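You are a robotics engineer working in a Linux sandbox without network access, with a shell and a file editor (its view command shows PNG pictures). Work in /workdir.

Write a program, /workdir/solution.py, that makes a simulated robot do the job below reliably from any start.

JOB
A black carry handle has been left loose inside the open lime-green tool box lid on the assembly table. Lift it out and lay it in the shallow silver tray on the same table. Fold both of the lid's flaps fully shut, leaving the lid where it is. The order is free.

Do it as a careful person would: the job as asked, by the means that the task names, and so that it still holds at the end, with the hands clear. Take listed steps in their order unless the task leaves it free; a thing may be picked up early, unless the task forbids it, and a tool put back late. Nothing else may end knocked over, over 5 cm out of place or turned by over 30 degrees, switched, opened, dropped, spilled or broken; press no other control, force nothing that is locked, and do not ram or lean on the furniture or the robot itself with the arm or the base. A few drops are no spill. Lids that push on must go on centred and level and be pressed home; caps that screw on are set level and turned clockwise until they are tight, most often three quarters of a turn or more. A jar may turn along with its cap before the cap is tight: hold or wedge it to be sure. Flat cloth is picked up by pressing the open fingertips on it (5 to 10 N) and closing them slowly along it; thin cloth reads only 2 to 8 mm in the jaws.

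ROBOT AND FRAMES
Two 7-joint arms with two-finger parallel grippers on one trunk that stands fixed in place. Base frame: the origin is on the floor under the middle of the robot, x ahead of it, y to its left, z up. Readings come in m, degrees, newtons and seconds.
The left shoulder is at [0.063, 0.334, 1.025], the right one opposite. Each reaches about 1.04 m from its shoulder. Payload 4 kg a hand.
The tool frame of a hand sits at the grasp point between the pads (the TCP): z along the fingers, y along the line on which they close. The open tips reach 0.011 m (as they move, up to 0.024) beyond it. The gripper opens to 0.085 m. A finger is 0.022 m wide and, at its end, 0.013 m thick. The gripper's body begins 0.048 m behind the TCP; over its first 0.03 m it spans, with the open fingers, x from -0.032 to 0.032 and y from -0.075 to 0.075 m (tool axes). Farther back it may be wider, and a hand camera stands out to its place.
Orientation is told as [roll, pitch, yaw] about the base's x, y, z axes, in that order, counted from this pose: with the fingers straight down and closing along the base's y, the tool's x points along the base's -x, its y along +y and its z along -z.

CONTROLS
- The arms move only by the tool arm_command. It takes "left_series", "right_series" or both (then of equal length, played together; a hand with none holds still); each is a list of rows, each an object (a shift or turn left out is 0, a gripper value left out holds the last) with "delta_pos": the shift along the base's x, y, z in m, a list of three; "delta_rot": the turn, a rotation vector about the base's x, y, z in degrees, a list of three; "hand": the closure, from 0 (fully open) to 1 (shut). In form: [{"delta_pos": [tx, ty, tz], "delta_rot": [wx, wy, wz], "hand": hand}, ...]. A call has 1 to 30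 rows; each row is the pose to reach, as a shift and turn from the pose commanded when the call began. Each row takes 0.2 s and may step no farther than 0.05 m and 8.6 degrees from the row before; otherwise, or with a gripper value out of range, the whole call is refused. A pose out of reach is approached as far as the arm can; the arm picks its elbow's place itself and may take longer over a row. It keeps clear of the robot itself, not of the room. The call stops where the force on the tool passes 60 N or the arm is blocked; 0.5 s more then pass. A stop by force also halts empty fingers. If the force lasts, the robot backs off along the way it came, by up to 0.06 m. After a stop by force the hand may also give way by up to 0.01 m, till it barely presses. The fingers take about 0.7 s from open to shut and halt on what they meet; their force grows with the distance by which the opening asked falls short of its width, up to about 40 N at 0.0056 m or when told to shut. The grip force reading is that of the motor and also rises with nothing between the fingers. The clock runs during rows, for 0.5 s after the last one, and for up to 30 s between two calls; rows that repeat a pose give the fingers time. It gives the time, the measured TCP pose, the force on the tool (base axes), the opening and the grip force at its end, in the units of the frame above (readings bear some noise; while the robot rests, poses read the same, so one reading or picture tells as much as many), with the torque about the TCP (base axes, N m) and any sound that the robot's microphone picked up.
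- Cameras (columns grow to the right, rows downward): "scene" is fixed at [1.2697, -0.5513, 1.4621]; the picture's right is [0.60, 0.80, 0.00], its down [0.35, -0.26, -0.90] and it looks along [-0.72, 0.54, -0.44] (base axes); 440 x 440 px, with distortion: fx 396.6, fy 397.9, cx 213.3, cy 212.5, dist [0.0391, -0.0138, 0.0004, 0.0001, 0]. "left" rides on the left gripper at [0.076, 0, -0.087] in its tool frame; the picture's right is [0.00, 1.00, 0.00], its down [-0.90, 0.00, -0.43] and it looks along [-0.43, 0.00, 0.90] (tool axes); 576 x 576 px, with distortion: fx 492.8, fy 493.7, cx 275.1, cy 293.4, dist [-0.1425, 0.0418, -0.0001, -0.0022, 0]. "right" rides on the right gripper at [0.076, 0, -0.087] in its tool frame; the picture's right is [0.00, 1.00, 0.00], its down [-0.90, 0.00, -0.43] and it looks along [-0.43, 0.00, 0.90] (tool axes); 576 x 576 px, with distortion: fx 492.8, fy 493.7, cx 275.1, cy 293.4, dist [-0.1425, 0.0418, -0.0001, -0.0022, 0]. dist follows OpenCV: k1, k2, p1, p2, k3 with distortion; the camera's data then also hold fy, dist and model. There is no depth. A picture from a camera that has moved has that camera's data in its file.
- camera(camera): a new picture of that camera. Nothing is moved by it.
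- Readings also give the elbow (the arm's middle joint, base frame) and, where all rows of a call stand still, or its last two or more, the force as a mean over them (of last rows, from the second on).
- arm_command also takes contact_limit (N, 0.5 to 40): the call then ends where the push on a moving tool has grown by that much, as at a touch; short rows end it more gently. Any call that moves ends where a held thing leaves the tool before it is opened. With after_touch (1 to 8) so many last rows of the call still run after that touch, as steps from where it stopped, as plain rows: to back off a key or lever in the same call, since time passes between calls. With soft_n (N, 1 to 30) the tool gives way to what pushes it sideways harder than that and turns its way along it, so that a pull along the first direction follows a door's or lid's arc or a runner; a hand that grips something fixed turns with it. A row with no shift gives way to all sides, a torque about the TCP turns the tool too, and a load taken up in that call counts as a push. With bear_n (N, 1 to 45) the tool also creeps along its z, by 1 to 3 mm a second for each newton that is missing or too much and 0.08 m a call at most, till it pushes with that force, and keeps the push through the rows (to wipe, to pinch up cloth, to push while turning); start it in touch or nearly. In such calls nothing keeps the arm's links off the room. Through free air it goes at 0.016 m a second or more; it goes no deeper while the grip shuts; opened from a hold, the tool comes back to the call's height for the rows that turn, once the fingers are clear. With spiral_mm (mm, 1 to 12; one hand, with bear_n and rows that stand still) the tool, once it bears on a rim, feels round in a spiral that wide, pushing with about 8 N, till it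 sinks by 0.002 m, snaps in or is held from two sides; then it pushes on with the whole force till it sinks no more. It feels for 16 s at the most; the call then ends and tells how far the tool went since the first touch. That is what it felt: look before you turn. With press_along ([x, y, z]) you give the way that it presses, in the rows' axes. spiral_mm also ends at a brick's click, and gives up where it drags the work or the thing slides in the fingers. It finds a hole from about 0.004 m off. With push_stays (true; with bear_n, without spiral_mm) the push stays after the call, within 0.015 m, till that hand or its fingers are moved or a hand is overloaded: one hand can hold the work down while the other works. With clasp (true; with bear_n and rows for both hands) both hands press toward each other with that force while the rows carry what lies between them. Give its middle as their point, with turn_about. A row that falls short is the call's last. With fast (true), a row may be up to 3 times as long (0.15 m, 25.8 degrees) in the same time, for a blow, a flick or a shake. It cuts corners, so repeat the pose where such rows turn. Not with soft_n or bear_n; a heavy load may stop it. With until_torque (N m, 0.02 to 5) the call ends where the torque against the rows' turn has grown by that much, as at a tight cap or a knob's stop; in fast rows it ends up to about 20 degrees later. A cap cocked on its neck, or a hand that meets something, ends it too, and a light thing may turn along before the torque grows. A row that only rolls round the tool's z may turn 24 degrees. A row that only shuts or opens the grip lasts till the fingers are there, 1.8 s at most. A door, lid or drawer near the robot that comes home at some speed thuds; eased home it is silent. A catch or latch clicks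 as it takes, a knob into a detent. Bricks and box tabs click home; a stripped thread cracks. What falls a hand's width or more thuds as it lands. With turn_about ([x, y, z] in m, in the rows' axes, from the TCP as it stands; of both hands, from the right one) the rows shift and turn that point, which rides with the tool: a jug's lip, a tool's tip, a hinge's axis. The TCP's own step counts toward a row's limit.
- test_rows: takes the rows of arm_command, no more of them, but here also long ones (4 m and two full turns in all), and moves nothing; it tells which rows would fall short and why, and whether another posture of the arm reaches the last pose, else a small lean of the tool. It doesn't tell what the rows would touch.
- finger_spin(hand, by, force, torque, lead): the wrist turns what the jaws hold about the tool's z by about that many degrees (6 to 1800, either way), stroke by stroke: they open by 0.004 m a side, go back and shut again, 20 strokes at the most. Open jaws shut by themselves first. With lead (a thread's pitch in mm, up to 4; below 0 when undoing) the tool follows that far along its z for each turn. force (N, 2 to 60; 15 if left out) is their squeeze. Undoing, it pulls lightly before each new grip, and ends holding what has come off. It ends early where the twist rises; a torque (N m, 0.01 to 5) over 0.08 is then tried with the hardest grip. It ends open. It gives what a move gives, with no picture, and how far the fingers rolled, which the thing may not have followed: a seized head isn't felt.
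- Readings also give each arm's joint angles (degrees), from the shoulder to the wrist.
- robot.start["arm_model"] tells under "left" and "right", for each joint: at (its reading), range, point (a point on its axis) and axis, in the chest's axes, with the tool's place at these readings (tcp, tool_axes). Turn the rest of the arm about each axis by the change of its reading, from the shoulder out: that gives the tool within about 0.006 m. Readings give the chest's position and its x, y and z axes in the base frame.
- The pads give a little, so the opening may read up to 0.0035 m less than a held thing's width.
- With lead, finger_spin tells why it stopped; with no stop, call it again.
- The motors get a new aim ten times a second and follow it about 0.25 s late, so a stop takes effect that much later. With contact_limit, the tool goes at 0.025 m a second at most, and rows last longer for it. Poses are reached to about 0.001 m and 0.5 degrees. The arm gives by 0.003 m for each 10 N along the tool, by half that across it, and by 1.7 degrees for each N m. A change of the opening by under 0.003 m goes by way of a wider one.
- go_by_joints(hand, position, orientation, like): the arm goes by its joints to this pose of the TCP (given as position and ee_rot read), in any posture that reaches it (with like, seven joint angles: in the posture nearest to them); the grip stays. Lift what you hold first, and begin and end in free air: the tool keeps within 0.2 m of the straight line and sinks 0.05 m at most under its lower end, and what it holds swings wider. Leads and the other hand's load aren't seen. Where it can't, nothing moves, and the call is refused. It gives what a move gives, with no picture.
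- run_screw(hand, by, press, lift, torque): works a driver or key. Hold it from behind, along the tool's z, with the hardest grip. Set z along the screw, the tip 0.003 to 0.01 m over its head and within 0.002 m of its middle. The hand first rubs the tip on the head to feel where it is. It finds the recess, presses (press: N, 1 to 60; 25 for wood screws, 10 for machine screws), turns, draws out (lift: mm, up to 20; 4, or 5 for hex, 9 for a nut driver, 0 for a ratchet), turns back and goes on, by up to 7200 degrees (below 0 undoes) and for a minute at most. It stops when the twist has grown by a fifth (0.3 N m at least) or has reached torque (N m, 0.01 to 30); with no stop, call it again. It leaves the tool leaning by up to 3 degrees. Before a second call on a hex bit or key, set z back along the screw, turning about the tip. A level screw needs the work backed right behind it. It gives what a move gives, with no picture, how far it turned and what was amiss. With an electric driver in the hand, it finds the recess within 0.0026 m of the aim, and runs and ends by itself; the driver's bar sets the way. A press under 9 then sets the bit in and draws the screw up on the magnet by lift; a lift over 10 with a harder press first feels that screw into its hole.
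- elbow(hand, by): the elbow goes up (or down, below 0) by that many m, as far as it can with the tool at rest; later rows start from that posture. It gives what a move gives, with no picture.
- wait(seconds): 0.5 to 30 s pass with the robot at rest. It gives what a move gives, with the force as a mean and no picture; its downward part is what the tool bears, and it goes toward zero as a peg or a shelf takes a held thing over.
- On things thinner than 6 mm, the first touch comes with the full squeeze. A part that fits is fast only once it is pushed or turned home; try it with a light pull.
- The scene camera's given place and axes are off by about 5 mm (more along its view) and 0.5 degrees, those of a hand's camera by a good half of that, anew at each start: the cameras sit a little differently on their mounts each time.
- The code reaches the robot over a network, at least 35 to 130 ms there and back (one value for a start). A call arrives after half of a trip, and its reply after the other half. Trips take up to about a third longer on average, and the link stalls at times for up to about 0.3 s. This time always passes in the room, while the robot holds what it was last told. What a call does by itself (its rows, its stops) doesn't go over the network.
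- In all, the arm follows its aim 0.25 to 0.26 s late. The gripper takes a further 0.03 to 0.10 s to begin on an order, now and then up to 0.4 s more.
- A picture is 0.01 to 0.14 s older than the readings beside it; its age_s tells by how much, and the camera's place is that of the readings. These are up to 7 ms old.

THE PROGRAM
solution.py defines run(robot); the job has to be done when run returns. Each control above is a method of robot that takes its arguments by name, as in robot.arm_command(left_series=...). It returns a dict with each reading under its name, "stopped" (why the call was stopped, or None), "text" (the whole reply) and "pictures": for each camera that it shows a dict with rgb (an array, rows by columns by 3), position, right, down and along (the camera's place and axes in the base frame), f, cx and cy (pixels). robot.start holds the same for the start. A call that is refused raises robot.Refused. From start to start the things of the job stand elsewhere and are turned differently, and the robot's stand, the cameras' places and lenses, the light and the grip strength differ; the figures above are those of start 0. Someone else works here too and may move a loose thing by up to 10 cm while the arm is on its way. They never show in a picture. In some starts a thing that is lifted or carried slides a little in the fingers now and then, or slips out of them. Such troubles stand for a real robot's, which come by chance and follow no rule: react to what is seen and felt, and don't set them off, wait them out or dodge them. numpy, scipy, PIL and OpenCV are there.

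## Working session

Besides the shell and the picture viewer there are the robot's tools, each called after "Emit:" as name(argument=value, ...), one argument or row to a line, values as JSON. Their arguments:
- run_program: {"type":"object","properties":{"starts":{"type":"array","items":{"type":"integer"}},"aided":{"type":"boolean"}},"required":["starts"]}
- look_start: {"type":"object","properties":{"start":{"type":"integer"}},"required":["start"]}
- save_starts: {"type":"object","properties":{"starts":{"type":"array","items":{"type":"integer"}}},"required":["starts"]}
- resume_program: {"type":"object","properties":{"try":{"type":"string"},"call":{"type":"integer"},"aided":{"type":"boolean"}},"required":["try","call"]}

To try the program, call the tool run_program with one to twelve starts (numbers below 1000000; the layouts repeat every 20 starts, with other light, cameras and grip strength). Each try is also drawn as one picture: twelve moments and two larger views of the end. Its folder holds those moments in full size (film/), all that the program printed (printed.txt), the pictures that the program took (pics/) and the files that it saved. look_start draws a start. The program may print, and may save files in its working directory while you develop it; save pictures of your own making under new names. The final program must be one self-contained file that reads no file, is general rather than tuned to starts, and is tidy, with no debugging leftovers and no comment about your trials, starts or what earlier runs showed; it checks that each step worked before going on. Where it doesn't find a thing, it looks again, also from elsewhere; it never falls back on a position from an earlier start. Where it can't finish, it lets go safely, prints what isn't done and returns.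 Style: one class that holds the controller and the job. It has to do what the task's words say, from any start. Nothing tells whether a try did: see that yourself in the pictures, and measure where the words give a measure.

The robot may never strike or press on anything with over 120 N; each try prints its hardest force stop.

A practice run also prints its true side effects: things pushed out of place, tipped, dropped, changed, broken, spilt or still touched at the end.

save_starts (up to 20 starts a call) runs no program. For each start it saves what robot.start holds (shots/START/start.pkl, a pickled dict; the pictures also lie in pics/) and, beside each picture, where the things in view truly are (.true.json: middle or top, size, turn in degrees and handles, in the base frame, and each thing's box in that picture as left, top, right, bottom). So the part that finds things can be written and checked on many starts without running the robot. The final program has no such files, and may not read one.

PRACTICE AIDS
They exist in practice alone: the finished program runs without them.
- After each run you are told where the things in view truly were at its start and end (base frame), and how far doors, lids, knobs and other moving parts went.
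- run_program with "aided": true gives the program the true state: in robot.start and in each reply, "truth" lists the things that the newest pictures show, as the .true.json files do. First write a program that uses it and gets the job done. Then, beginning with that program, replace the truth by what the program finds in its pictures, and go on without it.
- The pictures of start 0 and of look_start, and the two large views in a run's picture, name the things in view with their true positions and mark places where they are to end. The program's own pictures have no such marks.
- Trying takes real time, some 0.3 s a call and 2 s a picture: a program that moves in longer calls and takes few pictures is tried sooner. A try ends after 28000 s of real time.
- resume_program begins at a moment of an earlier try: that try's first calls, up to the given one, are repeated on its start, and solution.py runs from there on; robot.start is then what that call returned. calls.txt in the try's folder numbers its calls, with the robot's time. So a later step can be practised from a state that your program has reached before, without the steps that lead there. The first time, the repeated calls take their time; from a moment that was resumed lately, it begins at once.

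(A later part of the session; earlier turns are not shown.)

```bash
cd /workdir/dev; wc -l job.py; sed -n 1,420p job.py
```

```text
1255 job.py
"""Lay the carry handle from the tool box lid in the tray, then fold the lid's flaps shut.

The lid, the handle and the tray are found by fitting their outlines to pictures of the hand
cameras. Grasps and paths are chosen for their clearance from a box model of the work station,
which is anchored to the lid. What one hand cannot bring to the tray, it lays on the table for
the other. Lengths are in metres, angles in degrees, and poses are 4 x 4 matrices.
"""
import functools
import itertools

import cv2
import numpy as np
from scipy.optimize import minimize
from scipy.spatial.distance import cdist
from scipy.spatial.transform import Rotation

X, Y, Z = np.eye(3)

# The robot.
FINGERS_DOWN = np.diag([-1.0, 1.0, -1.0])
CAMERA_OUTWARD = np.diag([1.0, -1.0, -1.0])
LOOKING_DOWN = np.transpose([-Y, -X, -Z])
SHOULDERS = {'left': (0.063, 0.334, 1.025), 'right': (0.063, -0.334, 1.025)}
UPPER_ARM, FOREARM, WRIST = 0.42, 0.314, 0.3095
ELBOW_UP = [0, 15, 0, 70, 0, 80, 0]
PARKING = {'left': (0.45, 0.42, 1.27, 0, -25, 0), 'right': (0.47, -0.30, 1.27, 0, -30, 0)}
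FULL_OPEN = 0.085
PAD_PROFILE = [(0.011, -0.0265), (0.011, 0.006), (0.0103, 0.0085), (0.0085, 0.0103), (0.006, 0.011)]
PADS = [np.array([(sign * x, side * y, z) for x, z in PAD_PROFILE for sign in (-1, 1) for y in (0.0427, 0.0495)])
        for side in (-1, 1)]
FOCAL, IMAGE_SIZE = 480.0, 640

# The station, as boxes (x0, x1, y0, y1, z0, z1) in a frame on the floor under the lid's middle.
TABLE_TOP = 0.85
HINGE_Y, HINGE_Z, TAB_RADIUS, SHUT_FLAP_TOP = 0.124, 0.986, 0.101, 0.992
DIVIDER_Y, DIVIDER_TOP = 0.0325, 0.981
LID_BOXES = [
    (-0.209, 0.209, -0.125, 0.125, 0.940, 0.949),  # floor
    (-0.209, 0.209, -0.034, 0.034, 0.940, 0.955),  # floor of the middle channel
    (-0.209, -0.183, -0.125, 0.125, 0.945, 0.989), (0.183, 0.209, -0.125, 0.125, 0.945, 0.989),  # end rims
]
LID_BOXES_EITHER_SIDE = [
    (-0.183, 0.183, 0.119, 0.130, 0.945, 0.986),  # side wall
    (-0.183, 0.183, 0.031, 0.034, 0.945, DIVIDER_TOP),  # divider
    (0.057, 0.061, 0.034, 0.118, 0.945, 0.974),  # cross wall
    (-0.096, -0.076, 0.014, 0.031, 0.945, 0.966), (0.076, 0.096, 0.014, 0.031, 0.945, 0.966),  # clips
]
FLAP_BOXES = [(-0.18, 0.18, 0, 0.09, -0.002, 0.007), (-0.021, 0.021, 0.08, TAB_RADIUS, 0, 0.007)]
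STATION_BOXES = [
    (-0.45, 0.295, -0.314, 1.40, 0.75, TABLE_TOP),
    (-0.29, 0.29, -0.20, 0.197, 0.85, 0.878),  # fixture's base plate
    (-0.227, 0.227, -0.148, 0.148, 0.878, 0.945),  # nest
    (-0.011, 0.24, 0.194, 0.278, 0.85, 0.882), (0.04, 0.065, 0.255, 0.43, 0.87, 0.96),  # sensor bracket
    (0.215, 0.245, 0.155, 0.185, 0.878, 1.015),  # sensor post
    (-0.395, -0.36, 0.28, 0.325, 0.85, 0.895), (-0.345, -0.315, 0.32, 0.37, 0.85, 0.90),  # fittings
    (-0.358, -0.276, 0.377, 0.532, 0.85, 0.995), (0.14, 0.25, 0.41, 0.584, 0.85, 1.03),  # near press: columns
    (-0.405, -0.278, 0.357, 0.55, 0.85, 0.862), (-0.36, -0.243, 0.366, 0.542, 0.995, 1.03),  # foot, cap
    (-0.243, 0.14, 0.406, 0.502, 0.995, 1.03), (-0.137, 0.094, 0.44, 0.558, 0.995, 1.03),  # beam
    (-0.12, 0.095, 0.44, 0.55, 0.922, 0.995), (-0.065, 0.02, 0.45, 0.535, 1.03, 1.135),  # ram, cylinder
    (-0.125, 0.085, 0.475, 0.505, 1.03, 1.116), (-0.05, 0.02, 0.39, 0.45, 1.03, 1.12),  # guides, valves
    (-0.13, -0.11, 0.49, 0.515, 0.85, 0.93),  # spring pin
    (-0.36, -0.25, 0.93, 1.10, 0.85, 1.03), (0.13, 0.25, 0.93, 1.10, 0.85, 1.03),  # far press: columns
    (-0.25, 0.13, 0.955, 1.05, 0.995, 1.03), (-0.137, 0.111, 0.892, 1.01, 0.995, 1.03),  # beam
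    (-0.125, 0.11, 0.915, 1.01, 0.922, 0.995), (-0.05, 0.035, 0.915, 1.00, 1.03, 1.135),  # ram, cylinder
    (-0.115, 0.10, 0.94, 0.97, 1.03, 1.116),  # guides
]
STATION_BOXES_EITHER_SIDE = [
    (-0.265, 0.16, 0.163, 0.185, 0.972, 0.998), (-0.275, -0.26, 0.09, 0.20, 0.91, 1.02),  # closing rod, its disc
    (-0.39, -0.283, 0.04, 0.205, 0.85, 0.975), (-0.39, -0.283, 0.205, 0.235, 0.85, 0.93),  # its drive
    (0.15, 0.175, 0.165, 0.205, 0.878, 1.015),  # sensor post
]
LID_PLAY = 0.012
PRESS_LINES = (0.49, 0.97)
HANDOVER_SPOTS = list(itertools.product((-0.16, -0.19, -0.13), (0.31, 0.295, 0.325)))
TRAY_SEARCH = [(-0.15, 0.745), (-0.30, 0.75), (0.02, 0.74), (-0.20, 0.95), (-0.20, 0.32)]
HANDLE_SEARCH = [(-0.06, 0.07), (-0.16, 0.28), (-0.15, 0.74), (-0.06, -0.07), (0.10, 0.07), (-0.05, 0.22),
                 (-0.30, 0.20), (0.10, 0.32), (-0.22, 0.48), (-0.32, 0.66), (0.05, 0.70), (-0.06, -0.22)]

# The tray.
TRAY_HALF, TRAY_FLOOR, TRAY_RIM = (0.112, 0.057), 0.854, 0.866

# The handle: x along the bar, z from the feet to the bar.
BAR_SECTION = [(0.0117, 0.007), (0.0117, 0.0166), (0.009, 0.0193), (0.009, 0.0042)]
LEG_PROFILE = [(0.0617, 0.005), (0.073, -0.021), (0.090, -0.021), (0.0937, -0.0173), (0.084, 0.0114), (0.075, 0.0163)]
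HANDLE_PARTS = (
    [np.array([(x, side * y, z) for x in (-0.0707, 0.0707) for side in (-1, 1) for y, z in BAR_SECTION])]
    + [np.array([(end * x, y, z) for x, z in LEG_PROFILE for y in (-0.0105, 0.0105)]) for end in (-1, 1)])
HANDLE_BOXES = [(-0.084, 0.084, -0.0132, 0.0132, 0.005, 0.021),
                (-0.094, -0.066, -0.0135, 0.0135, -0.021, 0.012), (0.066, 0.094, -0.0135, 0.0135, -0.021, 0.012)]
HANDLE_POINTS = np.array([point for box in HANDLE_BOXES for point in itertools.product(box[:2], box[2:4], box[4:])])
BAR_MIDDLE = np.array([0, 0, 0.0135])
# Places to grip it: middle, half section (two vectors), cost, and whether it has to lie on its back for that.
GRIP_SITES = [((x, 0, 0.0135), (0.0132 * Y, 0.0075 * Z), 50 * abs(x), False) for x in (0, -0.03, 0.03)]
for _end in (-1, 1):
    _along, _across = np.array([(_end * 0.375, 0, -0.927), (_end * 0.927, 0, 0.375)]) * 0.0105
    GRIP_SITES += [((_end * 0.079, 0, -0.011), (0.0105 * Y, _across), 5, False),
                   ((_end * 0.079, 0, -0.011), (_across, _along), 5, True),
                   ((_end * 0.081, 0, -0.011), (0.0135 * Y, 0.01 * Z), 7, True)]
# How far the fingertips may reach over it. The deeper, the farther it can slide without falling.
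GRIP_DEPTHS, DEPTH_COSTS = (0.006, 0.009, 0.013, 0.018, 0.022, 0.027, 0.033), (10, 7.2, 5.2, 3.2, 1.8, 0.7, 0)
# Places to drag it by, each with the range of its z axis's upward part in which that place is uppermost.
DRAG_SITES = [((x, 0, 0.0135), -1, 1) for x in (0, -0.035, 0.035)] + [((x, 0, 0.0135), -0.5, 1) for x in (-0.065, 0.065)]
DRAG_SITES += [((x, 0, -0.0135), -1, 0.5) for x in (-0.081, 0.081)]
# Level shifts, along and across the bar, that may bring it into the open.
SHIFTS = np.array([(length * np.cos(angle), length * np.sin(angle), 0)
                   for length in (0.008, 0.014, 0.024, 0.038, 0.07, 0.11) for angle in np.radians(range(0, 360, 45))])
STANDOFF = 0.05


def frame(position=(0, 0, 0), axes=np.eye(3)):
    position, axes = np.asarray(position, float), np.asarray(axes, float)
    result = np.zeros(np.broadcast_shapes(position.shape[:-1], axes.shape[:-2]) + (4, 4))
    result[..., :3, :3], result[..., :3, 3], result[..., 3, 3] = axes, position, 1
    return result


def turn(axis, degrees=1.0):
    vector = np.asarray(axis, float) * np.radians(degrees)[..., None]
    return Rotation.from_rotvec(vector.reshape(-1, 3)).as_matrix().reshape(vector.shape + (3,))


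def placed(pose, points):
    return np.asarray(points, float) @ pose[..., :3, :3].swapaxes(-1, -2) + pose[..., None, :3, 3]


def unit(vectors):
    return vectors / np.maximum(np.linalg.norm(vectors, axis=-1, keepdims=True), 1e-9)


def angle_between(a, b):
    return np.degrees(np.arccos(np.clip((unit(a) * unit(b)).sum(axis=-1), -1, 1)))


def heading(pose):
    return np.degrees(np.arctan2(pose[1, 0], pose[0, 0]))


def grid(*ranges):
    """Every combination of the given values, one flat array for each."""
    return [values.ravel() for values in np.meshgrid(*ranges, indexing='ij')]


def coordinates(tool):
    """A tool pose as position, yaw, pitch and roll. Lines in these never pass the wrist's stop."""
    return np.r_[tool[:3, 3], Rotation.from_matrix(tool[:3, :3] @ CAMERA_OUTWARD).as_euler('zyx', degrees=True)]


def tool_at(values):
    values = np.asarray(values, float)
    return frame(values[..., :3], Rotation.from_euler('zyx', values[..., 3:], degrees=True).as_matrix() @ CAMERA_OUTWARD)


def line_through(points, step):
    """Evenly spaced coordinates along the given ones, and the length; a degree counts as 5 mm."""
    points = np.array(points, float)
    moves = np.diff(points, axis=0)
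    along = np.r_[0, np.cumsum(np.maximum(np.linalg.norm(moves[:, :3], axis=1), 0.005 * np.abs(moves[:, 3:]).sum(axis=1)))]
    stations = np.linspace(0, along[-1], int(along[-1] / step) + 2)
    return np.transpose([np.interp(stations, along, column) for column in points.T]), along[-1]


def corners(box):
    return np.array(list(itertools.product(box[0:2], box[2:4], box[4:6])), float)


def mirrored(boxes):
    return list(boxes) + [(x0, x1, -y1, -y0, z0, z1) for x0, x1, y0, y1, z0, z1 in boxes]


def solids(pose, boxes):
    """Boxes given in the frame of a pose, as their own middle poses and half sizes."""
    boxes = np.asarray(boxes, float)
    poses = pose[..., None, :, :] @ frame((boxes[..., 1::2] + boxes[..., 0::2]) / 2)
    return poses, np.broadcast_to((boxes[..., 1::2] - boxes[..., 0::2]) / 2, poses.shape[:-2] + (3,))


def joined(groups):
    return np.concatenate([g[0] for g in groups], axis=-3), np.concatenate([g[1] for g in groups], axis=-2)


def least_gap(moving, fixed, far):
    """For each set of moving solids its distance from the fixed ones (by separating axes), up to far."""
    (poses, halves), (fixed_poses, fixed_halves) = moving, fixed
    gaps, radii = np.full(len(poses), far), np.linalg.norm(halves, axis=-1)
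    for fixed_pose, fixed_half in zip(fixed_poses, fixed_halves):
        middles = (poses[..., :3, 3] - fixed_pose[:3, 3]) @ fixed_pose[:3, :3]
        rough = np.linalg.norm(np.maximum(np.abs(middles) - fixed_half, 0), axis=-1) - radii
        near = np.nonzero(rough < far)
        if not len(near[0]):
            continue
        own = poses[near][:, :3, :3].swapaxes(1, 2) @ fixed_pose[:3, :3]
        crossed = np.cross(own[:, :, None], np.eye(3)).reshape(-1, 9, 3)
        axes = unit(np.concatenate([own, np.broadcast_to(np.eye(3), own.shape), crossed + 1e-6], axis=1))
        apart = (np.abs(axes @ middles[near][..., None]) - np.abs(axes @ own.swapaxes(1, 2)) @ halves[near][..., None])
        np.minimum.at(gaps, near[0], (apart[..., 0] - np.abs(axes) @ fixed_half).max(axis=1))
    return gaps


def cheapest(costs, extra_cost, batch):
    """Index and total of the cheapest candidate. The dear, never negative extra cost is worked out only as needed."""
    best, total, order = None, np.inf, np.argsort(costs)
    for start in range(0, len(order), batch):
        chosen = order[start:start + batch]
        chosen = chosen[costs[chosen] < total]
        if not len(chosen):
            break
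        totals = costs[chosen] + extra_cost(chosen)
        if totals.min() < total:
            best, total = chosen[np.argmin(totals)], totals.min()
    return best, total


def tightness(gaps, wanted):
    """The cost of a gap that is narrower than wanted; without a gap it is infinite."""
    return np.where(gaps > 0, 8 * np.maximum(1 - gaps / wanted, 0) ** 2, np.inf)


def fingertip(width):
    """How far the fingertips reach beyond the TCP at an opening."""
    return np.sqrt(0.05715 ** 2 - (np.asarray(width) / 2 - 0.0049) ** 2) - 0.032


def gripper_boxes(width):
    """The hand in its tool frame: fingers, knuckles and links first, then body, camera and wrist."""
    half = np.asarray(width, float) / 2
    knuckle = np.interp(2 * half, [0, 0.028, 0.04, 0.07, 0.085], [-0.0025, -0.0085, -0.0126, -0.0265, -0.039])
    boxes = mirrored([(-0.011, 0.011, half, half + 0.0135, -0.04, fingertip(width)),
                      (-0.014, 0.014, half + 0.026, half + 0.032, knuckle - 0.02, knuckle),
                      (-0.014, 0.014, half + 0.026, half + 0.0375, knuckle - 0.02, knuckle - 0.006)])
    boxes += [(-0.0195, 0.0195, -half - 0.028, half + 0.028, -0.08, np.minimum(-0.019, knuckle - 0.006)),
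              (-0.032, 0.032, -0.04, 0.04, -0.08, -0.048), (-0.052, 0.052, -0.052, 0.052, -0.17, -0.079),
              (0.04, 0.10, -0.035, 0.035, -0.125, -0.068), (0, 0.076, -0.057, 0.057, -0.175, -0.125),
              (-0.045, 0.045, -0.045, 0.045, -0.29, -0.17), (-0.06, 0.06, -0.06, 0.06, -0.37, -0.29)]
    return np.stack([np.stack(np.broadcast_arrays(half, *box)[1:], axis=-1) for box in boxes], axis=-2)


def strain(hand, tools):
    """How far poses lie beyond the arm's comfortable reach, bend and twist; below zero within them."""
    fingers = tools[..., :3, 2]
    wrist = tools[..., :3, 3] - WRIST * fingers - SHOULDERS[hand]
    span, outward = np.linalg.norm(wrist, axis=-1, keepdims=True), unit(wrist)
    to_elbow = (UPPER_ARM ** 2 - FOREARM ** 2 + span ** 2) / (2 * span)
    rise = np.sqrt(np.maximum(UPPER_ARM ** 2 - to_elbow ** 2, 0))
    forearm = wrist - to_elbow * outward - rise * unit(Z - outward * outward[..., 2:])
    across = forearm - fingers * (forearm * fingers).sum(axis=-1, keepdims=True)
    return np.max([(span[..., 0] - 0.712) / 0.1, (0.3 - span[..., 0]) / 0.1, (angle_between(forearm, fingers) - 111) / 50,
                   (angle_between(across, tools[..., :3, 0]) - 135) / 50, (angle_between(fingers, -Z) - 58) / 50,
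                   (angle_between(tools[..., :3, 0] * (1, 1, 0), X) - 150) / 50], axis=0)


def strain_cost(hand, tools):
    strains = strain(hand, tools)
    return np.where(strains > 0, np.inf, 5 * np.maximum(strains + 0.15, 0))


def flap_frame(side, angle):
    """The frame of a flap: x along its hinge, y toward its tab, z out of its outer face."""
    return frame((0, side * HINGE_Y, HINGE_Z), turn(X, -side * angle) @ np.diag([-side, -side, 1]))


def lid_parts(values):
    """The lid as convex parts, from its x, y, yaw and the angles of its left and right flap."""
    parts = [corners((-0.2075, 0.2075, -0.125, 0.125, 0.95, 0.988)), corners((-0.18, 0.18, -0.1285, 0.1285, 0.95, 0.984))]
    for side, angle in ((1, values[3]), (-1, values[4])):
        profile = ((-0.176, 0), (0.176, 0), (0.176, 0.088), (-0.155, 0.088), (-0.176, 0.067))
        plate = [(-side * x, y, z) for x, y in profile for z in (-0.002, 0.0055)]
        parts += [placed(flap_frame(side, angle), part) for part in (plate, corners((-0.02, 0.02, 0.08, 0.099, 0.002, 0.006)))]
    return [placed(frame((values[0], values[1], 0), turn(Z, values[2])), part) for part in parts]


def resting(spots, roll, pitch=0.0):
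    """Poses of the handle that touch the given poses of a floor, rolled about the bar and tilted."""
    axes = turn(Y, pitch) @ turn(X, roll)
    return spots @ frame(-(axes[..., 2, :] @ HANDLE_POINTS.T).min(axis=-1)[..., None] * Z, axes)


def same_place(earlier, handle):
    """Whether two sightings show the handle's ends at the same places."""
    ends = np.outer((-0.08, 0.08), X)
    return earlier is not None and cdist(placed(earlier, ends), placed(handle, ends)).min(axis=1).max() < 0.007


def project(view, points):
    local = (np.asarray(points) - view['camera'][:3, 3]) @ view['camera'][:3, :3]
    return FOCAL * local[..., :2] / np.maximum(local[..., 2:], 0.01) + IMAGE_SIZE / 2


def on_plane(view, pixel, height):
    ray = view['camera'][:3, :3] @ np.r_[(np.asarray(pixel) - IMAGE_SIZE / 2) / FOCAL, 1]
    return view['camera'][:3, 3] + ray * (height - view['camera'][2, 3]) / ray[2]


def sample(image, pixels):
    pixels = np.asarray(pixels, np.float32)
    if not pixels.size:
        return np.zeros(pixels.shape[:-1], np.float32)
    return cv2.remap(image, pixels[..., 0], pixels[..., 1], cv2.INTER_LINEAR)


def silhouette(view, parts):
    mask = np.zeros((IMAGE_SIZE, IMAGE_SIZE), np.uint8)
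    for part in parts:
        cv2.fillConvexPoly(mask, cv2.convexHull(np.int32(project(view, part) * 16)), 1, shift=4)
    return mask.astype(np.float32)


def hidden(eyes, points, screens):
    """Whether the lines of sight to the points pass through one of the solids."""
    poses, halves = screens
    eyes, points = np.broadcast_arrays(eyes, points + 0.006 * unit(eyes - points))
    start, end = (placed(np.linalg.inv(poses), p) for p in (eyes, points))
    with np.errstate(divide='ignore', invalid='ignore'):
        low, high = np.sort([(sign * halves[:, None] - start) / (end - start) for sign in (-1, 1)], axis=0)
    return (np.maximum(low.max(axis=-1), 0) < np.minimum(high.min(axis=-1), 1)).any(axis=0)


def outline(view, parts, screens):
    """Visible points on the outline of convex parts, as weights of their vertices, and outward normals."""
    vertices = np.vstack(parts)
    flat, pick = project(view, vertices), np.eye(len(vertices))
    weights, normals, start = [], [], 0
    for part in parts:
        hull = start + cv2.convexHull(np.float32(flat[start:start + len(part)]), returnPoints=False)[:, 0]
        start += len(part)
        for a, b in zip(hull, np.roll(hull, -1)):
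            run = flat[b] - flat[a]
            count = min(round(np.hypot(*run) / 4), 150)
            share = (np.arange(count)[:, None] + 0.5) / max(count, 1)
            weights.append(pick[a] * (1 - share) + pick[b] * share)
            normals += [(run[1], -run[0])] * count
    weights, normals = np.vstack(weights), unit(np.reshape(normals, (-1, 2)))
    probes = project(view, weights @ vertices)[:, None] + normals[:, None] * np.array([[-3], [2.5]])
    keep = (sample(silhouette(view, parts), probes)[:, 1] < 0.5) & (sample(view['free'], probes).min(axis=1) > 0.5)
    if screens is not None:
        keep[keep] = ~hidden(view['camera'][:3, 3], weights[keep] @ vertices, screens)
    return weights[keep], normals[keep]


def edge_offsets(image, pixels, normals, reach):
    """How far along each normal the image falls off most steeply, and by how much."""
    offsets = np.arange(-reach - 2, reach + 3)
    profile = sample(image, pixels[:, None] + normals[:, None] * offsets[:, None])
    drop = profile[:, :-2] - profile[:, 2:]
    best = 1 + np.argmax((drop * np.exp(-0.5 * (offsets[1:-1] / reach) ** 2))[:, 1:-1], axis=1)
    before, peak, after = (drop[np.arange(len(best)), best + k] for k in (-1, 0, 1))
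    return offsets[best + 1] + np.clip(0.5 * (after - before) / np.maximum(2 * peak - before - after, 1e-6), -1, 1), peak


def fit_outline(views, feature, shape, guess, spread, reaches, screens=None):
    """Fits shape(values) to the edges of a feature image; gives the values and the share of the outline on edges."""
    guess, spread = np.array(guess, float), np.array(spread, float)
    values = guess.copy()
    for reach in reaches:
        parts = shape(values)
        variants = [np.vstack(parts)] + [np.vstack(shape(values + step)) for step in np.diag(spread / 1000)]
        rows = []
        for view in views:
            weights, normals = outline(view, parts, screens)
            pixels, *nudged = (project(view, weights @ vertices) for vertices in variants)
            slopes = [1000 * ((moved - pixels) * normals).sum(axis=1) for moved in nudged]
            rows.append(np.transpose([*edge_offsets(view[feature], pixels, normals, reach), *slopes]))
        rows = np.vstack(rows)
        if len(rows) < 25:
            return guess, 0.0
        miss, strength, slope = rows[:, 0], np.clip(rows[:, 1] / 0.2 - 0.5, 0, 1), rows[:, 2:]
        step = np.zeros(len(values))
        for _ in range(4):
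            weight = strength / (1 + (4 * (miss - slope @ step) / reach) ** 2) / (2 + reach)
            step = np.linalg.solve(slope.T * weight @ slope + np.eye(len(values)),
                                   slope.T @ (weight * miss) + (guess - values) / spread)
        values += step * spread
    on_edge = np.minimum(2 * strength, 1) * np.exp(-(1.5 * miss / reach) ** 2)
    leverage = (slope @ np.linalg.inv(slope.T @ slope + 10 * np.eye(len(values))) * slope).sum(axis=1)
    return values, np.average(on_edge, weights=leverage + 0.5 * leverage.mean())


def scan(view, image, height, strips, score, step, yaws):
    """Slides and turns a pattern of strips (x, y, length, width) over a level plane; gives (score, pose), best first.

    score gets each strip's mean of the image, which is NaN where the strip is mostly out of sight.
    """
    middle, count = on_plane(view, (IMAGE_SIZE / 2,) * 2, height), int(0.4 / step)
    square = np.float32([(0, 0), (2, 0), (2, 2), (0, 2)]) * count
    layers, found = np.dstack([image * view['free'], view['free']]), []
    for yaw in yaws:
        plane = frame(middle, turn(Z, yaw))
        pixels = project(view, placed(plane, np.c_[(square - count) * step, np.zeros(4)]))
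        top = cv2.warpPerspective(layers, cv2.getPerspectiveTransform(np.float32(pixels), square), (2 * count,) * 2)
        sums = {size: cv2.blur(top, tuple(int(s / step) | 1 for s in size)) for size in {strip[2:] for strip in strips}}
        means = {size: np.where(s[..., 1] > 0.5, s[..., 0] / (s[..., 1] + 1e-6), np.nan) for size, s in sums.items()}
        scores = np.nan_to_num(score(np.array([np.roll(means[strip[2:]], (-round(strip[1] / step), -round(strip[0] / step)), (0, 1))
                                               for strip in strips])), nan=-1)
        for _ in range(3):
            _, value, _, peak = cv2.minMaxLoc(scores)
            found.append((value, plane @ frame(np.r_[(np.array(peak) - count) * step, 0])))
            cv2.circle(scores, peak, int(0.05 / step), -1, -1)
    return sorted(found, key=lambda item: -item[0])


class ToolBoxJob:
    """The controller of both arms, and the job that it does with them."""

    def __init__(self, robot):
        self.robot = robot
        self.state = dict(robot.start)
        self.mounts = {hand: np.linalg.inv(self.tool(hand)) @ self.stated_camera(robot.start['pictures'][hand])
                       for hand in PARKING}
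        self.station = self.lid = self.tray = None
        self.flaps = {1: 90.0, -1: 90.0}
        self.lid_is_empty = False
        self.held = {hand: None for hand in PARKING}
        self.cramped = set()
        self.failed_grasps = []
        self.doubted = None
        self.ways_to_shift = [self.tow, self.drag]
        self.undone = {'handle': 'the handle is not in the tray', 1: 'the left flap is not shut', -1: 'the right flap is not shut'}

    # The job

    def run(self):
```

```bash
cd /workdir/dev; sed -n 420,830p job.py
```

```text
    def run(self):
        self.attempt(self.get_ready, self.find_station, self.find_tray, self.move_handle)
        if self.lid_is_empty:
            self.attempt(self.shut_flaps)
        self.attempt(self.withdraw)
        print('Not done: ' + ', '.join(self.undone.values()) + '.' if self.undone else 'Done.')

    def attempt(self, *steps):
        """Takes the steps in turn, up to the first one that fails."""
        try:
            for step in steps:
                step()
        except (RuntimeError, self.robot.Refused) as trouble:
            print(f'Stopped: {trouble}.')

    def get_ready(self):
        """Brings both arms into an elbow-up posture and calibrates their cameras on the open fingers."""
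        rise = [{'delta_pos': [0, 0, height], 'hand': 0} for height in (0.025, 0.05)]
        self.call('arm_command', left_series=rise, right_series=rise)
        for hand in PARKING:
            self.take_posture(hand)
            self.calibrate(hand, [self.robot.start['pictures'][hand], self.shoot(hand)])

    def move_handle(self):
        """Finds, picks and lays down the handle until it is seen to lie in the tray."""
        handle, expected = None, placed(self.lid, [HANDLE_SEARCH[0] + (0.97,)])[0]
        for attempt in range(20):
            if attempt and self.nearer_hand(expected) == 'right':
                self.find_lid()
            elif attempt:
                self.find_tray()
            before, handle = handle, self.find_handle(expected)
            expected = handle[:3, 3]
            self.lid_is_empty = abs(placed(np.linalg.inv(self.lid), [expected])[0, 1]) > HINGE_Y
            if self.in_tray(handle):
                del self.undone['handle']
                return
            if same_place(before, handle):
                self.ways_to_shift.reverse()
            plan = self.plan_transfer(handle)
            grip_cost = plan['grip_cost'] if plan else np.inf
            if grip_cost > 10 and self.shift_clear(handle, grip_cost):
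                continue
            if plan:
                if self.pick(plan, 0.007 + 0.002 * len(self.failed_grasps)):
                    self.lid_is_empty = True
                    expected = self.deliver(plan)
            elif max(self.flaps.values()) > 45 and self.lid_is_empty:
                self.shut_flaps()  # That makes room for the hand beside the lid.
            else:
                raise RuntimeError('there is no room to grip the handle')
        raise RuntimeError('the handle could not be brought to the tray')

    def shift_clear(self, handle, grip_cost):
        """Shifts the handle to where it can be gripped better; tells whether there was a way to try."""
        hands = sorted(PARKING, key=lambda hand: hand != self.nearer_hand(handle[:3, 3]))
        shifts, costs = self.better_places(hands[0], handle, grip_cost)
        return len(shifts) > 0 and any(way(hand, handle, shifts, costs) for hand in hands for way in self.ways_to_shift)

    def tow(self, hand, handle, shifts, costs):
        """Grips the handle however it can and draws it along just off the floor."""
        plan = self.plan_tow(hand, handle, shifts, costs)
        if plan and self.pick(plan, 0.02):
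            raised = frame(0.006 * Z) @ self.tool(hand)
            if self.slide(hand, raised, guard=7):
                self.slide(hand, frame(plan['shift']) @ raised, guard=7)
            self.set_down(hand, 0.05)
        return plan is not None

    def drag(self, hand, handle, shifts, costs):
        """Sets the shut fingertips on the handle and walks it sideways under them."""
        path = self.plan_drag(hand, handle, shifts, costs)
        if path is None:
            return False
        self.take_turn(hand)
        self.set_opening(hand, 0)
        if not self.travel(hand, path[0] @ frame(-0.03 * Z)):
            return False
        if self.confirm_handle(hand, handle) is not None:
            self.slide(hand, frame(0.004 * Z) @ path[0], guard=2.5, step=0.004)
            if not self.slide(hand, frame(-0.007 * Z) @ path[0], guard=2.5, step=0.002):
                path[:, 2, 3] += self.tool(hand)[2, 3] - path[0, 2, 3] - 0.0015
                self.follow(hand, tool_at(line_through([coordinates(pose) for pose in path], 0.005)[0]), guard=12)
            self.slide(hand, frame(0.005 * Z) @ self.tool(hand) @ frame(-0.025 * Z), guard=10)
        return True

    def pick(self, plan, tolerance):
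        """Grips the handle as planned, provided that it is still there and feels as wide as it should."""
        hand, back = plan['hand'], frame(-STANDOFF * Z)
        self.take_turn(hand)
        self.set_opening(hand, plan['opening'])
        if not self.travel(hand, plan['grasp'] @ back):
            self.failed_grasps.append(plan['grasp'])
            return False
        handle = self.confirm_handle(hand, plan['handle'])
        if handle is None:
            return False
        grasp = handle @ np.linalg.inv(plan['handle']) @ plan['grasp']
        self.slide(hand, grasp @ back)
        self.slide(hand, grasp, guard=5)
        short = (grasp[:3, 3] - self.tool(hand)[:3, 3]) @ grasp[:3, 2]
        handle = self.confirm_handle(hand, handle)
        if handle is not None:
            if short < 0.004 and abs(self.set_opening(hand, 0) - plan['width']) < tolerance:
                self.held[hand] = np.linalg.inv(self.tool(hand)) @ handle
            if self.holding(hand):
                return True
            self.failed_grasps.append(grasp)
            self.set_opening(hand, plan['opening'])
        self.slide(hand, self.tool(hand) @ back, guard=10)
        return False

    def deliver(self, plan):
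        """Carries the gripped handle to the tray or to the handover place; tells where it should now be."""
        hand = plan['hand']
        origin, hold, above = self.tool(hand), self.held[hand], self.hover(hand, plan['place'])
        self.ease_out(hand)
        if self.holding(hand) and plan['to_tray']:
            self.come_down_in_the_open(hand, above)
        if self.holding(hand) and not self.travel(hand, above) and self.holding(hand):
            self.failed_grasps.append(origin)
            self.travel(hand, self.hover(hand, origin))
        self.set_down(hand, 0.06)
        where = (self.tool(hand) @ hold)[:3, 3]
        return np.r_[where[:2], self.floor_under(where) + 0.02]

    def ease_out(self, hand):
        """Raises the gripped handle a little, turning and shifting it away from whatever it could catch on."""
        tool, hold, shifts = self.tool(hand), self.held[hand], np.arange(-0.012, 0.013, 0.004)
        middle = (tool @ hold)[:3, 3]
        x, y, yaws = grid(shifts, shifts, range(-24, 25, 4))
        stages = [frame(middle + share * np.c_[x, y, 0 * x] + rise * Z, turn(Z, share * yaws)) @ frame(-middle) @ tool
                  for share, rise in ((0.5, 0.006), (1, 0.012), (1, 0.03), (1, 0.05))]
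        costs = sum((1 - self.clearance(poses, self.opening(hand), 0.012, hold) / 0.012) ** 2 for poses in stages)
        self.slide(hand, stages[1][np.argmin(costs + 8 * np.hypot(x, y) + np.abs(yaws) / 120)], guard=7)

    def come_down_in_the_open(self, hand, goal):
        """Crosses to the tray's side of the near press, so that the handle is high only where a fall would do no harm."""
        hold = self.held[hand]
        origin, target = ((np.linalg.inv(self.station) @ pose @ hold)[:3, 3] for pose in (self.tool(hand), goal))
        if origin[1] > PRESS_LINES[0] and origin[2] < 0.95:
            return
        spots = np.transpose(grid(np.arange(-0.3, 0.11, 0.025), np.arange(0.66, 0.83, 0.02), TRAY_FLOOR + 0.06))
        stops = frame((spots - target) @ self.station[:3, :3].T) @ goal
        high = origin + np.linspace(0, 1.6, 33).clip(0, 1)[:, None, None] * (spots - origin)
        hazards = [(np.linalg.norm((high - target)[..., :2], axis=-1), 1), (high[..., 0] - STATION_BOXES[0][0], 2)]
        hazards += [(high[..., 1] - line, 0.4) for line in PRESS_LINES]
        costs = sum(weight * np.exp(-(distance / 0.11) ** 2).sum(axis=0) for distance, weight in hazards)
        costs += 8 * np.linalg.norm(spots - target, axis=1) + tightness(self.clearance(stops, self.opening(hand), 0.03, hold), 0.03)
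        costs += strain_cost(hand, stops) + strain_cost(hand, frame(0.1 * Z) @ stops)
        if np.isfinite(costs.min()):
            self.travel(hand, stops[np.argmin(costs)])

    def hover(self, hand, place):
        """The pose a little above a place at which the held handle has the most room."""
        poses = frame(np.outer((0.045, 0.03, 0.024, 0.019), Z)) @ place
        return poses[np.argmax(self.clearance(poses, self.opening(hand), 0.012, self.held[hand]))]

    def set_down(self, hand, depth):
        """Lowers the handle, if it is still held, until it touches, lets it go and draws the fingers off it."""
        if not self.holding(hand):
            return
        self.slide(hand, frame(-depth * Z) @ self.tool(hand), guard=2.5)
        self.held[hand] = None
        self.set_opening(hand, self.opening(hand) + 0.016)
        self.slide(hand, self.tool(hand) @ frame(-0.035 * Z), guard=8)

    def shut_flaps(self):
        for side in (1, -1):
            for _ in range(3):
                self.find_lid()
                if self.flaps[side] > 45:
                    self.fold_flap(side)
                if self.flap_is_shut(side):
                    self.undone.pop(side, None)
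                    break

    def fold_flap(self, side):
        """Takes the flap's tab loosely between the fingers and eases it down on the inner one."""
        hand, start = 'right', self.flaps[side]
        entry, back = self.flap_pose(side, start, 0.04, 0.018), frame(-0.04 * Z)
        self.set_opening(hand, 0.04)
        if not self.travel(hand, entry @ back):
            return
        if not self.slide(hand, entry, guard=5):
            self.slide(hand, entry @ back, guard=10)
            return
        angles = np.r_[start, np.arange(start, 15, -3), np.linspace(15, 5.5, 14)]
        openings = np.interp(angles, [35, 55, 90], [0.05, 0.022, 0.02])
        gaps = np.interp(angles, [60, 90], [0, 0.008])
        self.follow(hand, [self.flap_pose(side, *step) for step in zip(angles, openings, gaps)], 8, openings)
        self.flaps[side] = 0.0
        self.slide(hand, frame(-side * 0.011 * self.lid[:3, 1] - 0.001 * Z) @ self.tool(hand), guard=8, step=0.0004)
        self.slide(hand, self.tool(hand) @ frame(-0.03 * Z), guard=8)

    def flap_pose(self, side, angle, opening, gap):
        """The tool pose with the tab between the fingers, at a gap from the inner one."""
        leaning = turn(X, side * np.interp(angle, [15, 90], [33, 0]))
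        axes = leaning @ turn(Y, np.interp(angle, [10, 90], [-12, -22])) @ CAMERA_OUTWARD
        tab = placed(flap_frame(side, angle), [TAB_RADIUS * Y])[0]
        overlap = np.interp(angle, [40, 90], [0.014, 0.016])
        tips = tab + leaning @ (side * (opening / 2 - gap) * Y - overlap * Z)
        return self.lid @ frame(tips - fingertip(opening) * axes[:, 2], axes)

    def flap_is_shut(self, side):
        """Feels for the flap's free edge with the shut fingertips."""
        hand = 'right'
        tips = self.lid @ tool_at((-0.03, side * 0.052, SHUT_FLAP_TOP, 0, -10, 0))
        touching = frame(0.0019 * Z) @ tips @ frame(-fingertip(0) * Z)
        self.set_opening(hand, 0)
        if not self.travel(hand, frame(0.03 * Z) @ touching):
            return False
        touched = not self.slide(hand, frame(-0.008 * Z) @ touching, guard=3, step=0.002)
        height = self.tool(hand)[2, 3] - touching[2, 3]
        self.slide(hand, frame(0.03 * Z) @ touching)
        return touched and height < 0.003

    def withdraw(self):
        """Lays down what a hand still holds and parks both hands."""
        for hand in PARKING:
            self.set_down(hand, 0.35)
            if self.lid is not None and self.travel(hand, tool_at(PARKING[hand])):
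                self.set_opening(hand, FULL_OPEN)

    # Finding things

    @staticmethod
    def stated_camera(shot):
        return frame(shot['position'], np.transpose([shot['right'], shot['down'], shot['along']]))

    @staticmethod
    def undistorted(shot, camera):
        """A view: feature images for an ideal lens, the pixels that show the scene, and the camera's pose."""
        lens = np.array([[shot['f'], 0, shot['cx']], [0, shot.get('fy', shot['f']), shot['cy']], [0, 0, 1]])
        ideal = np.array([[FOCAL, 0, IMAGE_SIZE / 2], [0, FOCAL, IMAGE_SIZE / 2], [0, 0, 1]])
        u, v = cv2.initUndistortRectifyMap(lens, np.array(shot.get('dist', np.zeros(5)), float), None, ideal,
                                           (IMAGE_SIZE, IMAGE_SIZE), cv2.CV_32FC1)
        rgb = cv2.remap(shot['rgb'], u, v, cv2.INTER_LINEAR, borderMode=cv2.BORDER_REPLICATE).astype(np.float32)
        rows, columns = shot['rgb'].shape[:2]
        lime = 1.6 * np.maximum(rgb[..., 1] - rgb[..., 2], 0) / (rgb[..., 1] + 40)
        dark = -np.log(rgb.max(axis=2) + 15) - 0.8 * lime
        return {'camera': camera, 'free': np.float32((u > 1) & (u < columns - 2) & (v > 1) & (v < rows - 2)),
                'dark': cv2.morphologyEx(dark, cv2.MORPH_OPEN, cv2.getStructuringElement(cv2.MORPH_ELLIPSE, (7, 7))),
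                'lines': np.minimum(cv2.morphologyEx(dark, cv2.MORPH_TOPHAT, np.ones((11, 11), np.uint8)), 0.5),
                'lime': cv2.morphologyEx(np.minimum(lime, 0.6), cv2.MORPH_OPEN, np.ones((13, 13), np.uint8)),
                'red': np.log(rgb[..., 0] + 15)}

    def shoot(self, hand):
        return self.call('camera', camera=hand)['pictures'][hand]

    def calibrate(self, hand, shots):
        """Corrects the camera's place on the hand by where the open pads appear."""
        mount = self.mounts[hand]
        views = [self.undistorted(shot, np.eye(4)) for shot in shots]
        for view in views:
            view['free'] = np.zeros_like(view['free'])
            view['free'][:560, 105:535] = 1

        def seen_from_camera(values):
            return frame(values[:3], turn(values[3:])) @ np.linalg.inv(mount)

        fits = [fit_outline(views, 'dark', lambda values: [placed(seen_from_camera(values), pad) for pad in PADS],
                            (0, 0, depth, 0, 0, 0), [0.004] * 3 + [0.3] * 3, (24, 16, 10, 6, 4, 3))
                for depth in (-0.004, 0, 0.004)]
        values, quality = max(fits, key=lambda result: result[1])
        if quality > 0.4:
            self.mounts[hand] = np.linalg.inv(seen_from_camera(values))

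    def picture(self, hand):
        """A view of the hand's camera, with the fingers masked out."""
        shot, tool = self.shoot(hand), self.tool(hand)
        view = self.undistorted(shot, tool @ self.mounts[hand])
        half = self.opening(hand) / 2
        links = [(-0.02, 0.02, half, half + 0.03, -0.05, -0.022), (-0.02, 0.02, 0.04, 0.075, -0.07, -0.035)]
        boxes = list(gripper_boxes(2 * half)[:6]) + mirrored(links)
        parts = [placed(tool, corners(box + np.tile([-0.002, 0.002], 3))) for box in boxes]
        view['free'] *= 1 - silhouette(view, parts)
        return view

    def look_at(self, hand, target, distance, slant=np.zeros(3)):
        """A view of a point from above, slanting either way along a level vector; None if there is no room."""
        self.take_turn(hand)
        ranges, pitches, rolls = grid(distance + np.arange(-0.08, 0.13, 0.04), np.arange(-42, 32, 6), np.arange(-36, 37, 6))
        sights = turn(X, rolls) @ turn(Y, pitches) @ LOOKING_DOWN
        eyes = target - ranges[:, None] * sights[:, :, 2]
        tools = frame(eyes, sights) @ np.linalg.inv(self.mounts[hand])
        costs = np.abs(ranges - distance) / 0.04
        costs += sum(3 * hidden(eyes, target + 0.02 * way, self.obstacles()) for way in (X, -X, Y, -Y, 0 * Z))
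        costs += np.minimum(*(angle_between(sights[:, :, 2], way * slant - Z) for way in (-1, 1))) / 6
        costs[strain(hand, tools) > -0.02] = np.inf
        best, _ = cheapest(costs, lambda chosen: 3 * tightness(self.clearance(tools[chosen], FULL_OPEN, 0.04) - 0.01, 0.03), 50)
        if best is None or not self.travel(hand, tools[best]):
            return None
        self.set_opening(hand, FULL_OPEN)
        return self.picture(hand)

    def find_station(self):
        """Looks for the lid from high up, and anchors the model of the station to it."""
        for shift in (0, 0.15, -0.15):
            self.slide('right', frame(shift * Y) @ tool_at(PARKING['right']), step=0.04)
            self.station = self.lid = self.guess_lid(self.picture('right'))
            if self.lid is not None:
                self.find_lid()
                self.station = self.lid
                return
        raise RuntimeError('the lid is not to be seen')

    def find_lid(self):
        """Measures the lid's pose and the angles of its flaps."""
        for distance in (0.38, 0.44, 0.34):
            targets = placed(self.lid, [(0.06, 0, HINGE_Z), (-0.13, 0, HINGE_Z)])
            views = [view for view in (self.look_at('right', target, distance) for target in targets) if view]
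            values, quality = self.fit_lid(views) if views else (None, 0)
            if quality > 0.4:
                self.lid = frame((values[0], values[1], 0), turn(Z, values[2]))
                self.flaps = {1: values[3], -1: values[4]}
                return
        raise RuntimeError('the lid could not be measured')

    def fit_lid(self, views):
        """The lid's x, y, yaw and flap angles by its outline, y refined by the dividers in sight; and the quality."""
        fits = [fit_outline(views, 'lime', lid_parts, (*self.lid[:2, 3], heading(self.lid), *angles),
                            (0.02, 0.02, 3, *(8 if angle else 0.1 for angle in angles)), (30, 20, 14, 10, 6, 4, 3))
                for angles in itertools.product((0, 90), repeat=2)]
        values, quality = max(fits, key=lambda fit: fit[1] - 0.001 * np.abs(fit[0][3:] - list(self.flaps.values())).sum())
        dividers = np.array([DIVIDER_Y, -DIVIDER_Y])[values[3:] > 45]
        if not len(dividers):
            return values, quality
        shifts = np.arange(-0.008, 0.0081, 0.0005)
        flank, shift, divider, along = grid((0, -0.0035, 0.0035), shifts, dividers, np.arange(-0.17, 0.171, 0.005))
        points = placed(frame((values[0], values[1], DIVIDER_TOP), turn(Z, values[2])), np.c_[along, divider + shift + flank, 0 * along])
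        reds = np.concatenate([sample(view['red'], project(view, points.reshape(3 * len(shifts), -1, 3))) for view in views], axis=1)
        top, *flanks = reds.reshape(3, len(shifts), -1)
        values[1] += shifts[np.argmax((top - np.maximum(*flanks)).clip(-0.3, 0.3).mean(axis=1))]
        return fit_outline(views, 'lime', lid_parts, values, (0.02, 0.00002, 3, *np.where(values[3:] > 45, 8, 0.1)), (6, 4, 3))

    @staticmethod
    def guess_lid(view):
        """The pose at which the open lid best covers the largest lime patch, or None."""
        patches = cv2.findContours(np.uint8((view['lime'] > 0.5) * view['free']), cv2.RETR_EXTERNAL, cv2.CHAIN_APPROX_SIMPLE)[0]
        patch = max(patches, key=cv2.contourArea, default=None)
        if patch is None or cv2.contourArea(patch) < 15000:
            return None
        lime = cv2.fillConvexPoly(np.zeros_like(view['free']), cv2.convexHull(patch), 1)
        middle = on_plane(view, np.argwhere(lime).mean(axis=0)[::-1], HINGE_Z)

        def mismatch(values):
            return (np.abs(silhouette(view, lid_parts((*values, 90, 90))) - lime) * view['free']).sum()

        shifts = np.transpose(grid(np.arange(-0.2, 0.21, 0.025), np.arange(-0.1, 0.11, 0.025), 0))
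        simplex = min(np.r_[middle[:2], 0] + shifts, key=mismatch) + np.vstack([np.zeros(3), np.diag([0.02, 0.02, 5])])
        x, y, yaw = minimize(mismatch, simplex[0], method='Nelder-Mead', options={'initial_simplex': simplex, 'maxfev': 150}).x
        return frame((x, y, 0), turn(Z, yaw))

    def find_tray(self):
        spots = list(placed(self.station, [spot + (TABLE_TOP,) for spot in TRAY_SEARCH]))
        if not any(self.track_tray(spot) for spot in ([] if self.tray is None else [self.tray[:3, 3]]) + spots):
            raise RuntimeError('the tray is not to be seen')

    def track_tray(self, target):
        """Looks at a point, and then at the tray, until a view finds the tray where the one before did."""
        distance = 0.5 if self.tray is None else 0.4
        known = self.tray
        for _ in range(3):
            view = self.look_at('left', target, distance)
            tray = view and self.spot_tray(view)
            if tray is None:
                return False
            if known is not None and np.linalg.norm(tray[:3, 3] - known[:3, 3]) < 0.012:
                self.tray = tray
                return True
            known, target, distance = tray, tray[:3, 3], distance - 0.04
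        return False

    def spot_tray(self, view):
        """The tray's pose by the thin dark line of its rim, or None."""
        length, width = TRAY_HALF
        strips = [(x * length, y * width, 0.065, 0.004) for x in (-0.62, 0, 0.62) for y in (-1, 1)]
        strips += [(x * length, y * width, 0.004, 0.045) for x in (-1, 1) for y in (-0.45, 0.45)]

        def score(means):
            return np.sqrt(np.nan_to_num(means, nan=0.04).clip(0)).mean(axis=0) ** 2

        _, rough = scan(view, view['lines'], TRAY_RIM - 0.004, strips, score, 0.003, range(0, 180, 3))[0]
        yaws = heading(rough) + np.arange(-3, 4)
        value, tray = scan(view, view['lines'], TRAY_RIM - 0.004, strips, score, 0.0015, yaws)[0]
        return frame((*tray[:2, 3], TRAY_FLOOR), tray[:3, :3]) if value > 0.15 else None

    def find_handle(self, expected):
        """The handle's pose from two views, looking first where it is expected and then all over the station."""
        spots = placed(self.station, [spot + (1.1,) for spot in HANDLE_SEARCH])
        spots[:, 2] = [self.floor_under(spot) + 0.02 for spot in spots]
        for target in [expected, expected] + sorted(spots, key=lambda spot: np.linalg.norm(spot - expected)):
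            first = self.look_at(self.nearer_hand(target), target, 0.32)
            for guess in self.spot_handle(first) if first else []:
                middle, across = guess[:3, 3], unit(np.cross(Z, guess[:3, 0]))
                second = self.look_at(self.nearer_hand(middle), middle, 0.28, 0.55 * across)
                handle, quality = self.fit_any_way_up([first, second], guess @ frame(BAR_MIDDLE)) if second else (None, 0)
                if quality > 0.5 and self.ends_on_edges([first, second], handle) > 0.3:
                    return handle
        raise RuntimeError('the handle is not to be seen')

    def spot_handle(self, view):
        """The likeliest poses of the handle in one view: dark bars of its size whose outline fits."""
        strips = [(x, 0, 0.05, 0.008) for x in (-0.05, 0, 0.05)] + [(0, y, 0.09, 0.008) for y in (-0.025, 0.025)]
        strips += [(x, 0, 0.016, 0.016) for x in (-0.108, 0.108)]

        def score(means):
            bar = np.fmin.reduce(means[:3]) + 0 * means[1]
            contrasts = np.nan_to_num(bar - means[3:], nan=0.3).clip(-1, 1)
            return contrasts[:2].min(axis=0) + 0.5 * contrasts.sum(axis=0) + 0 * bar
```

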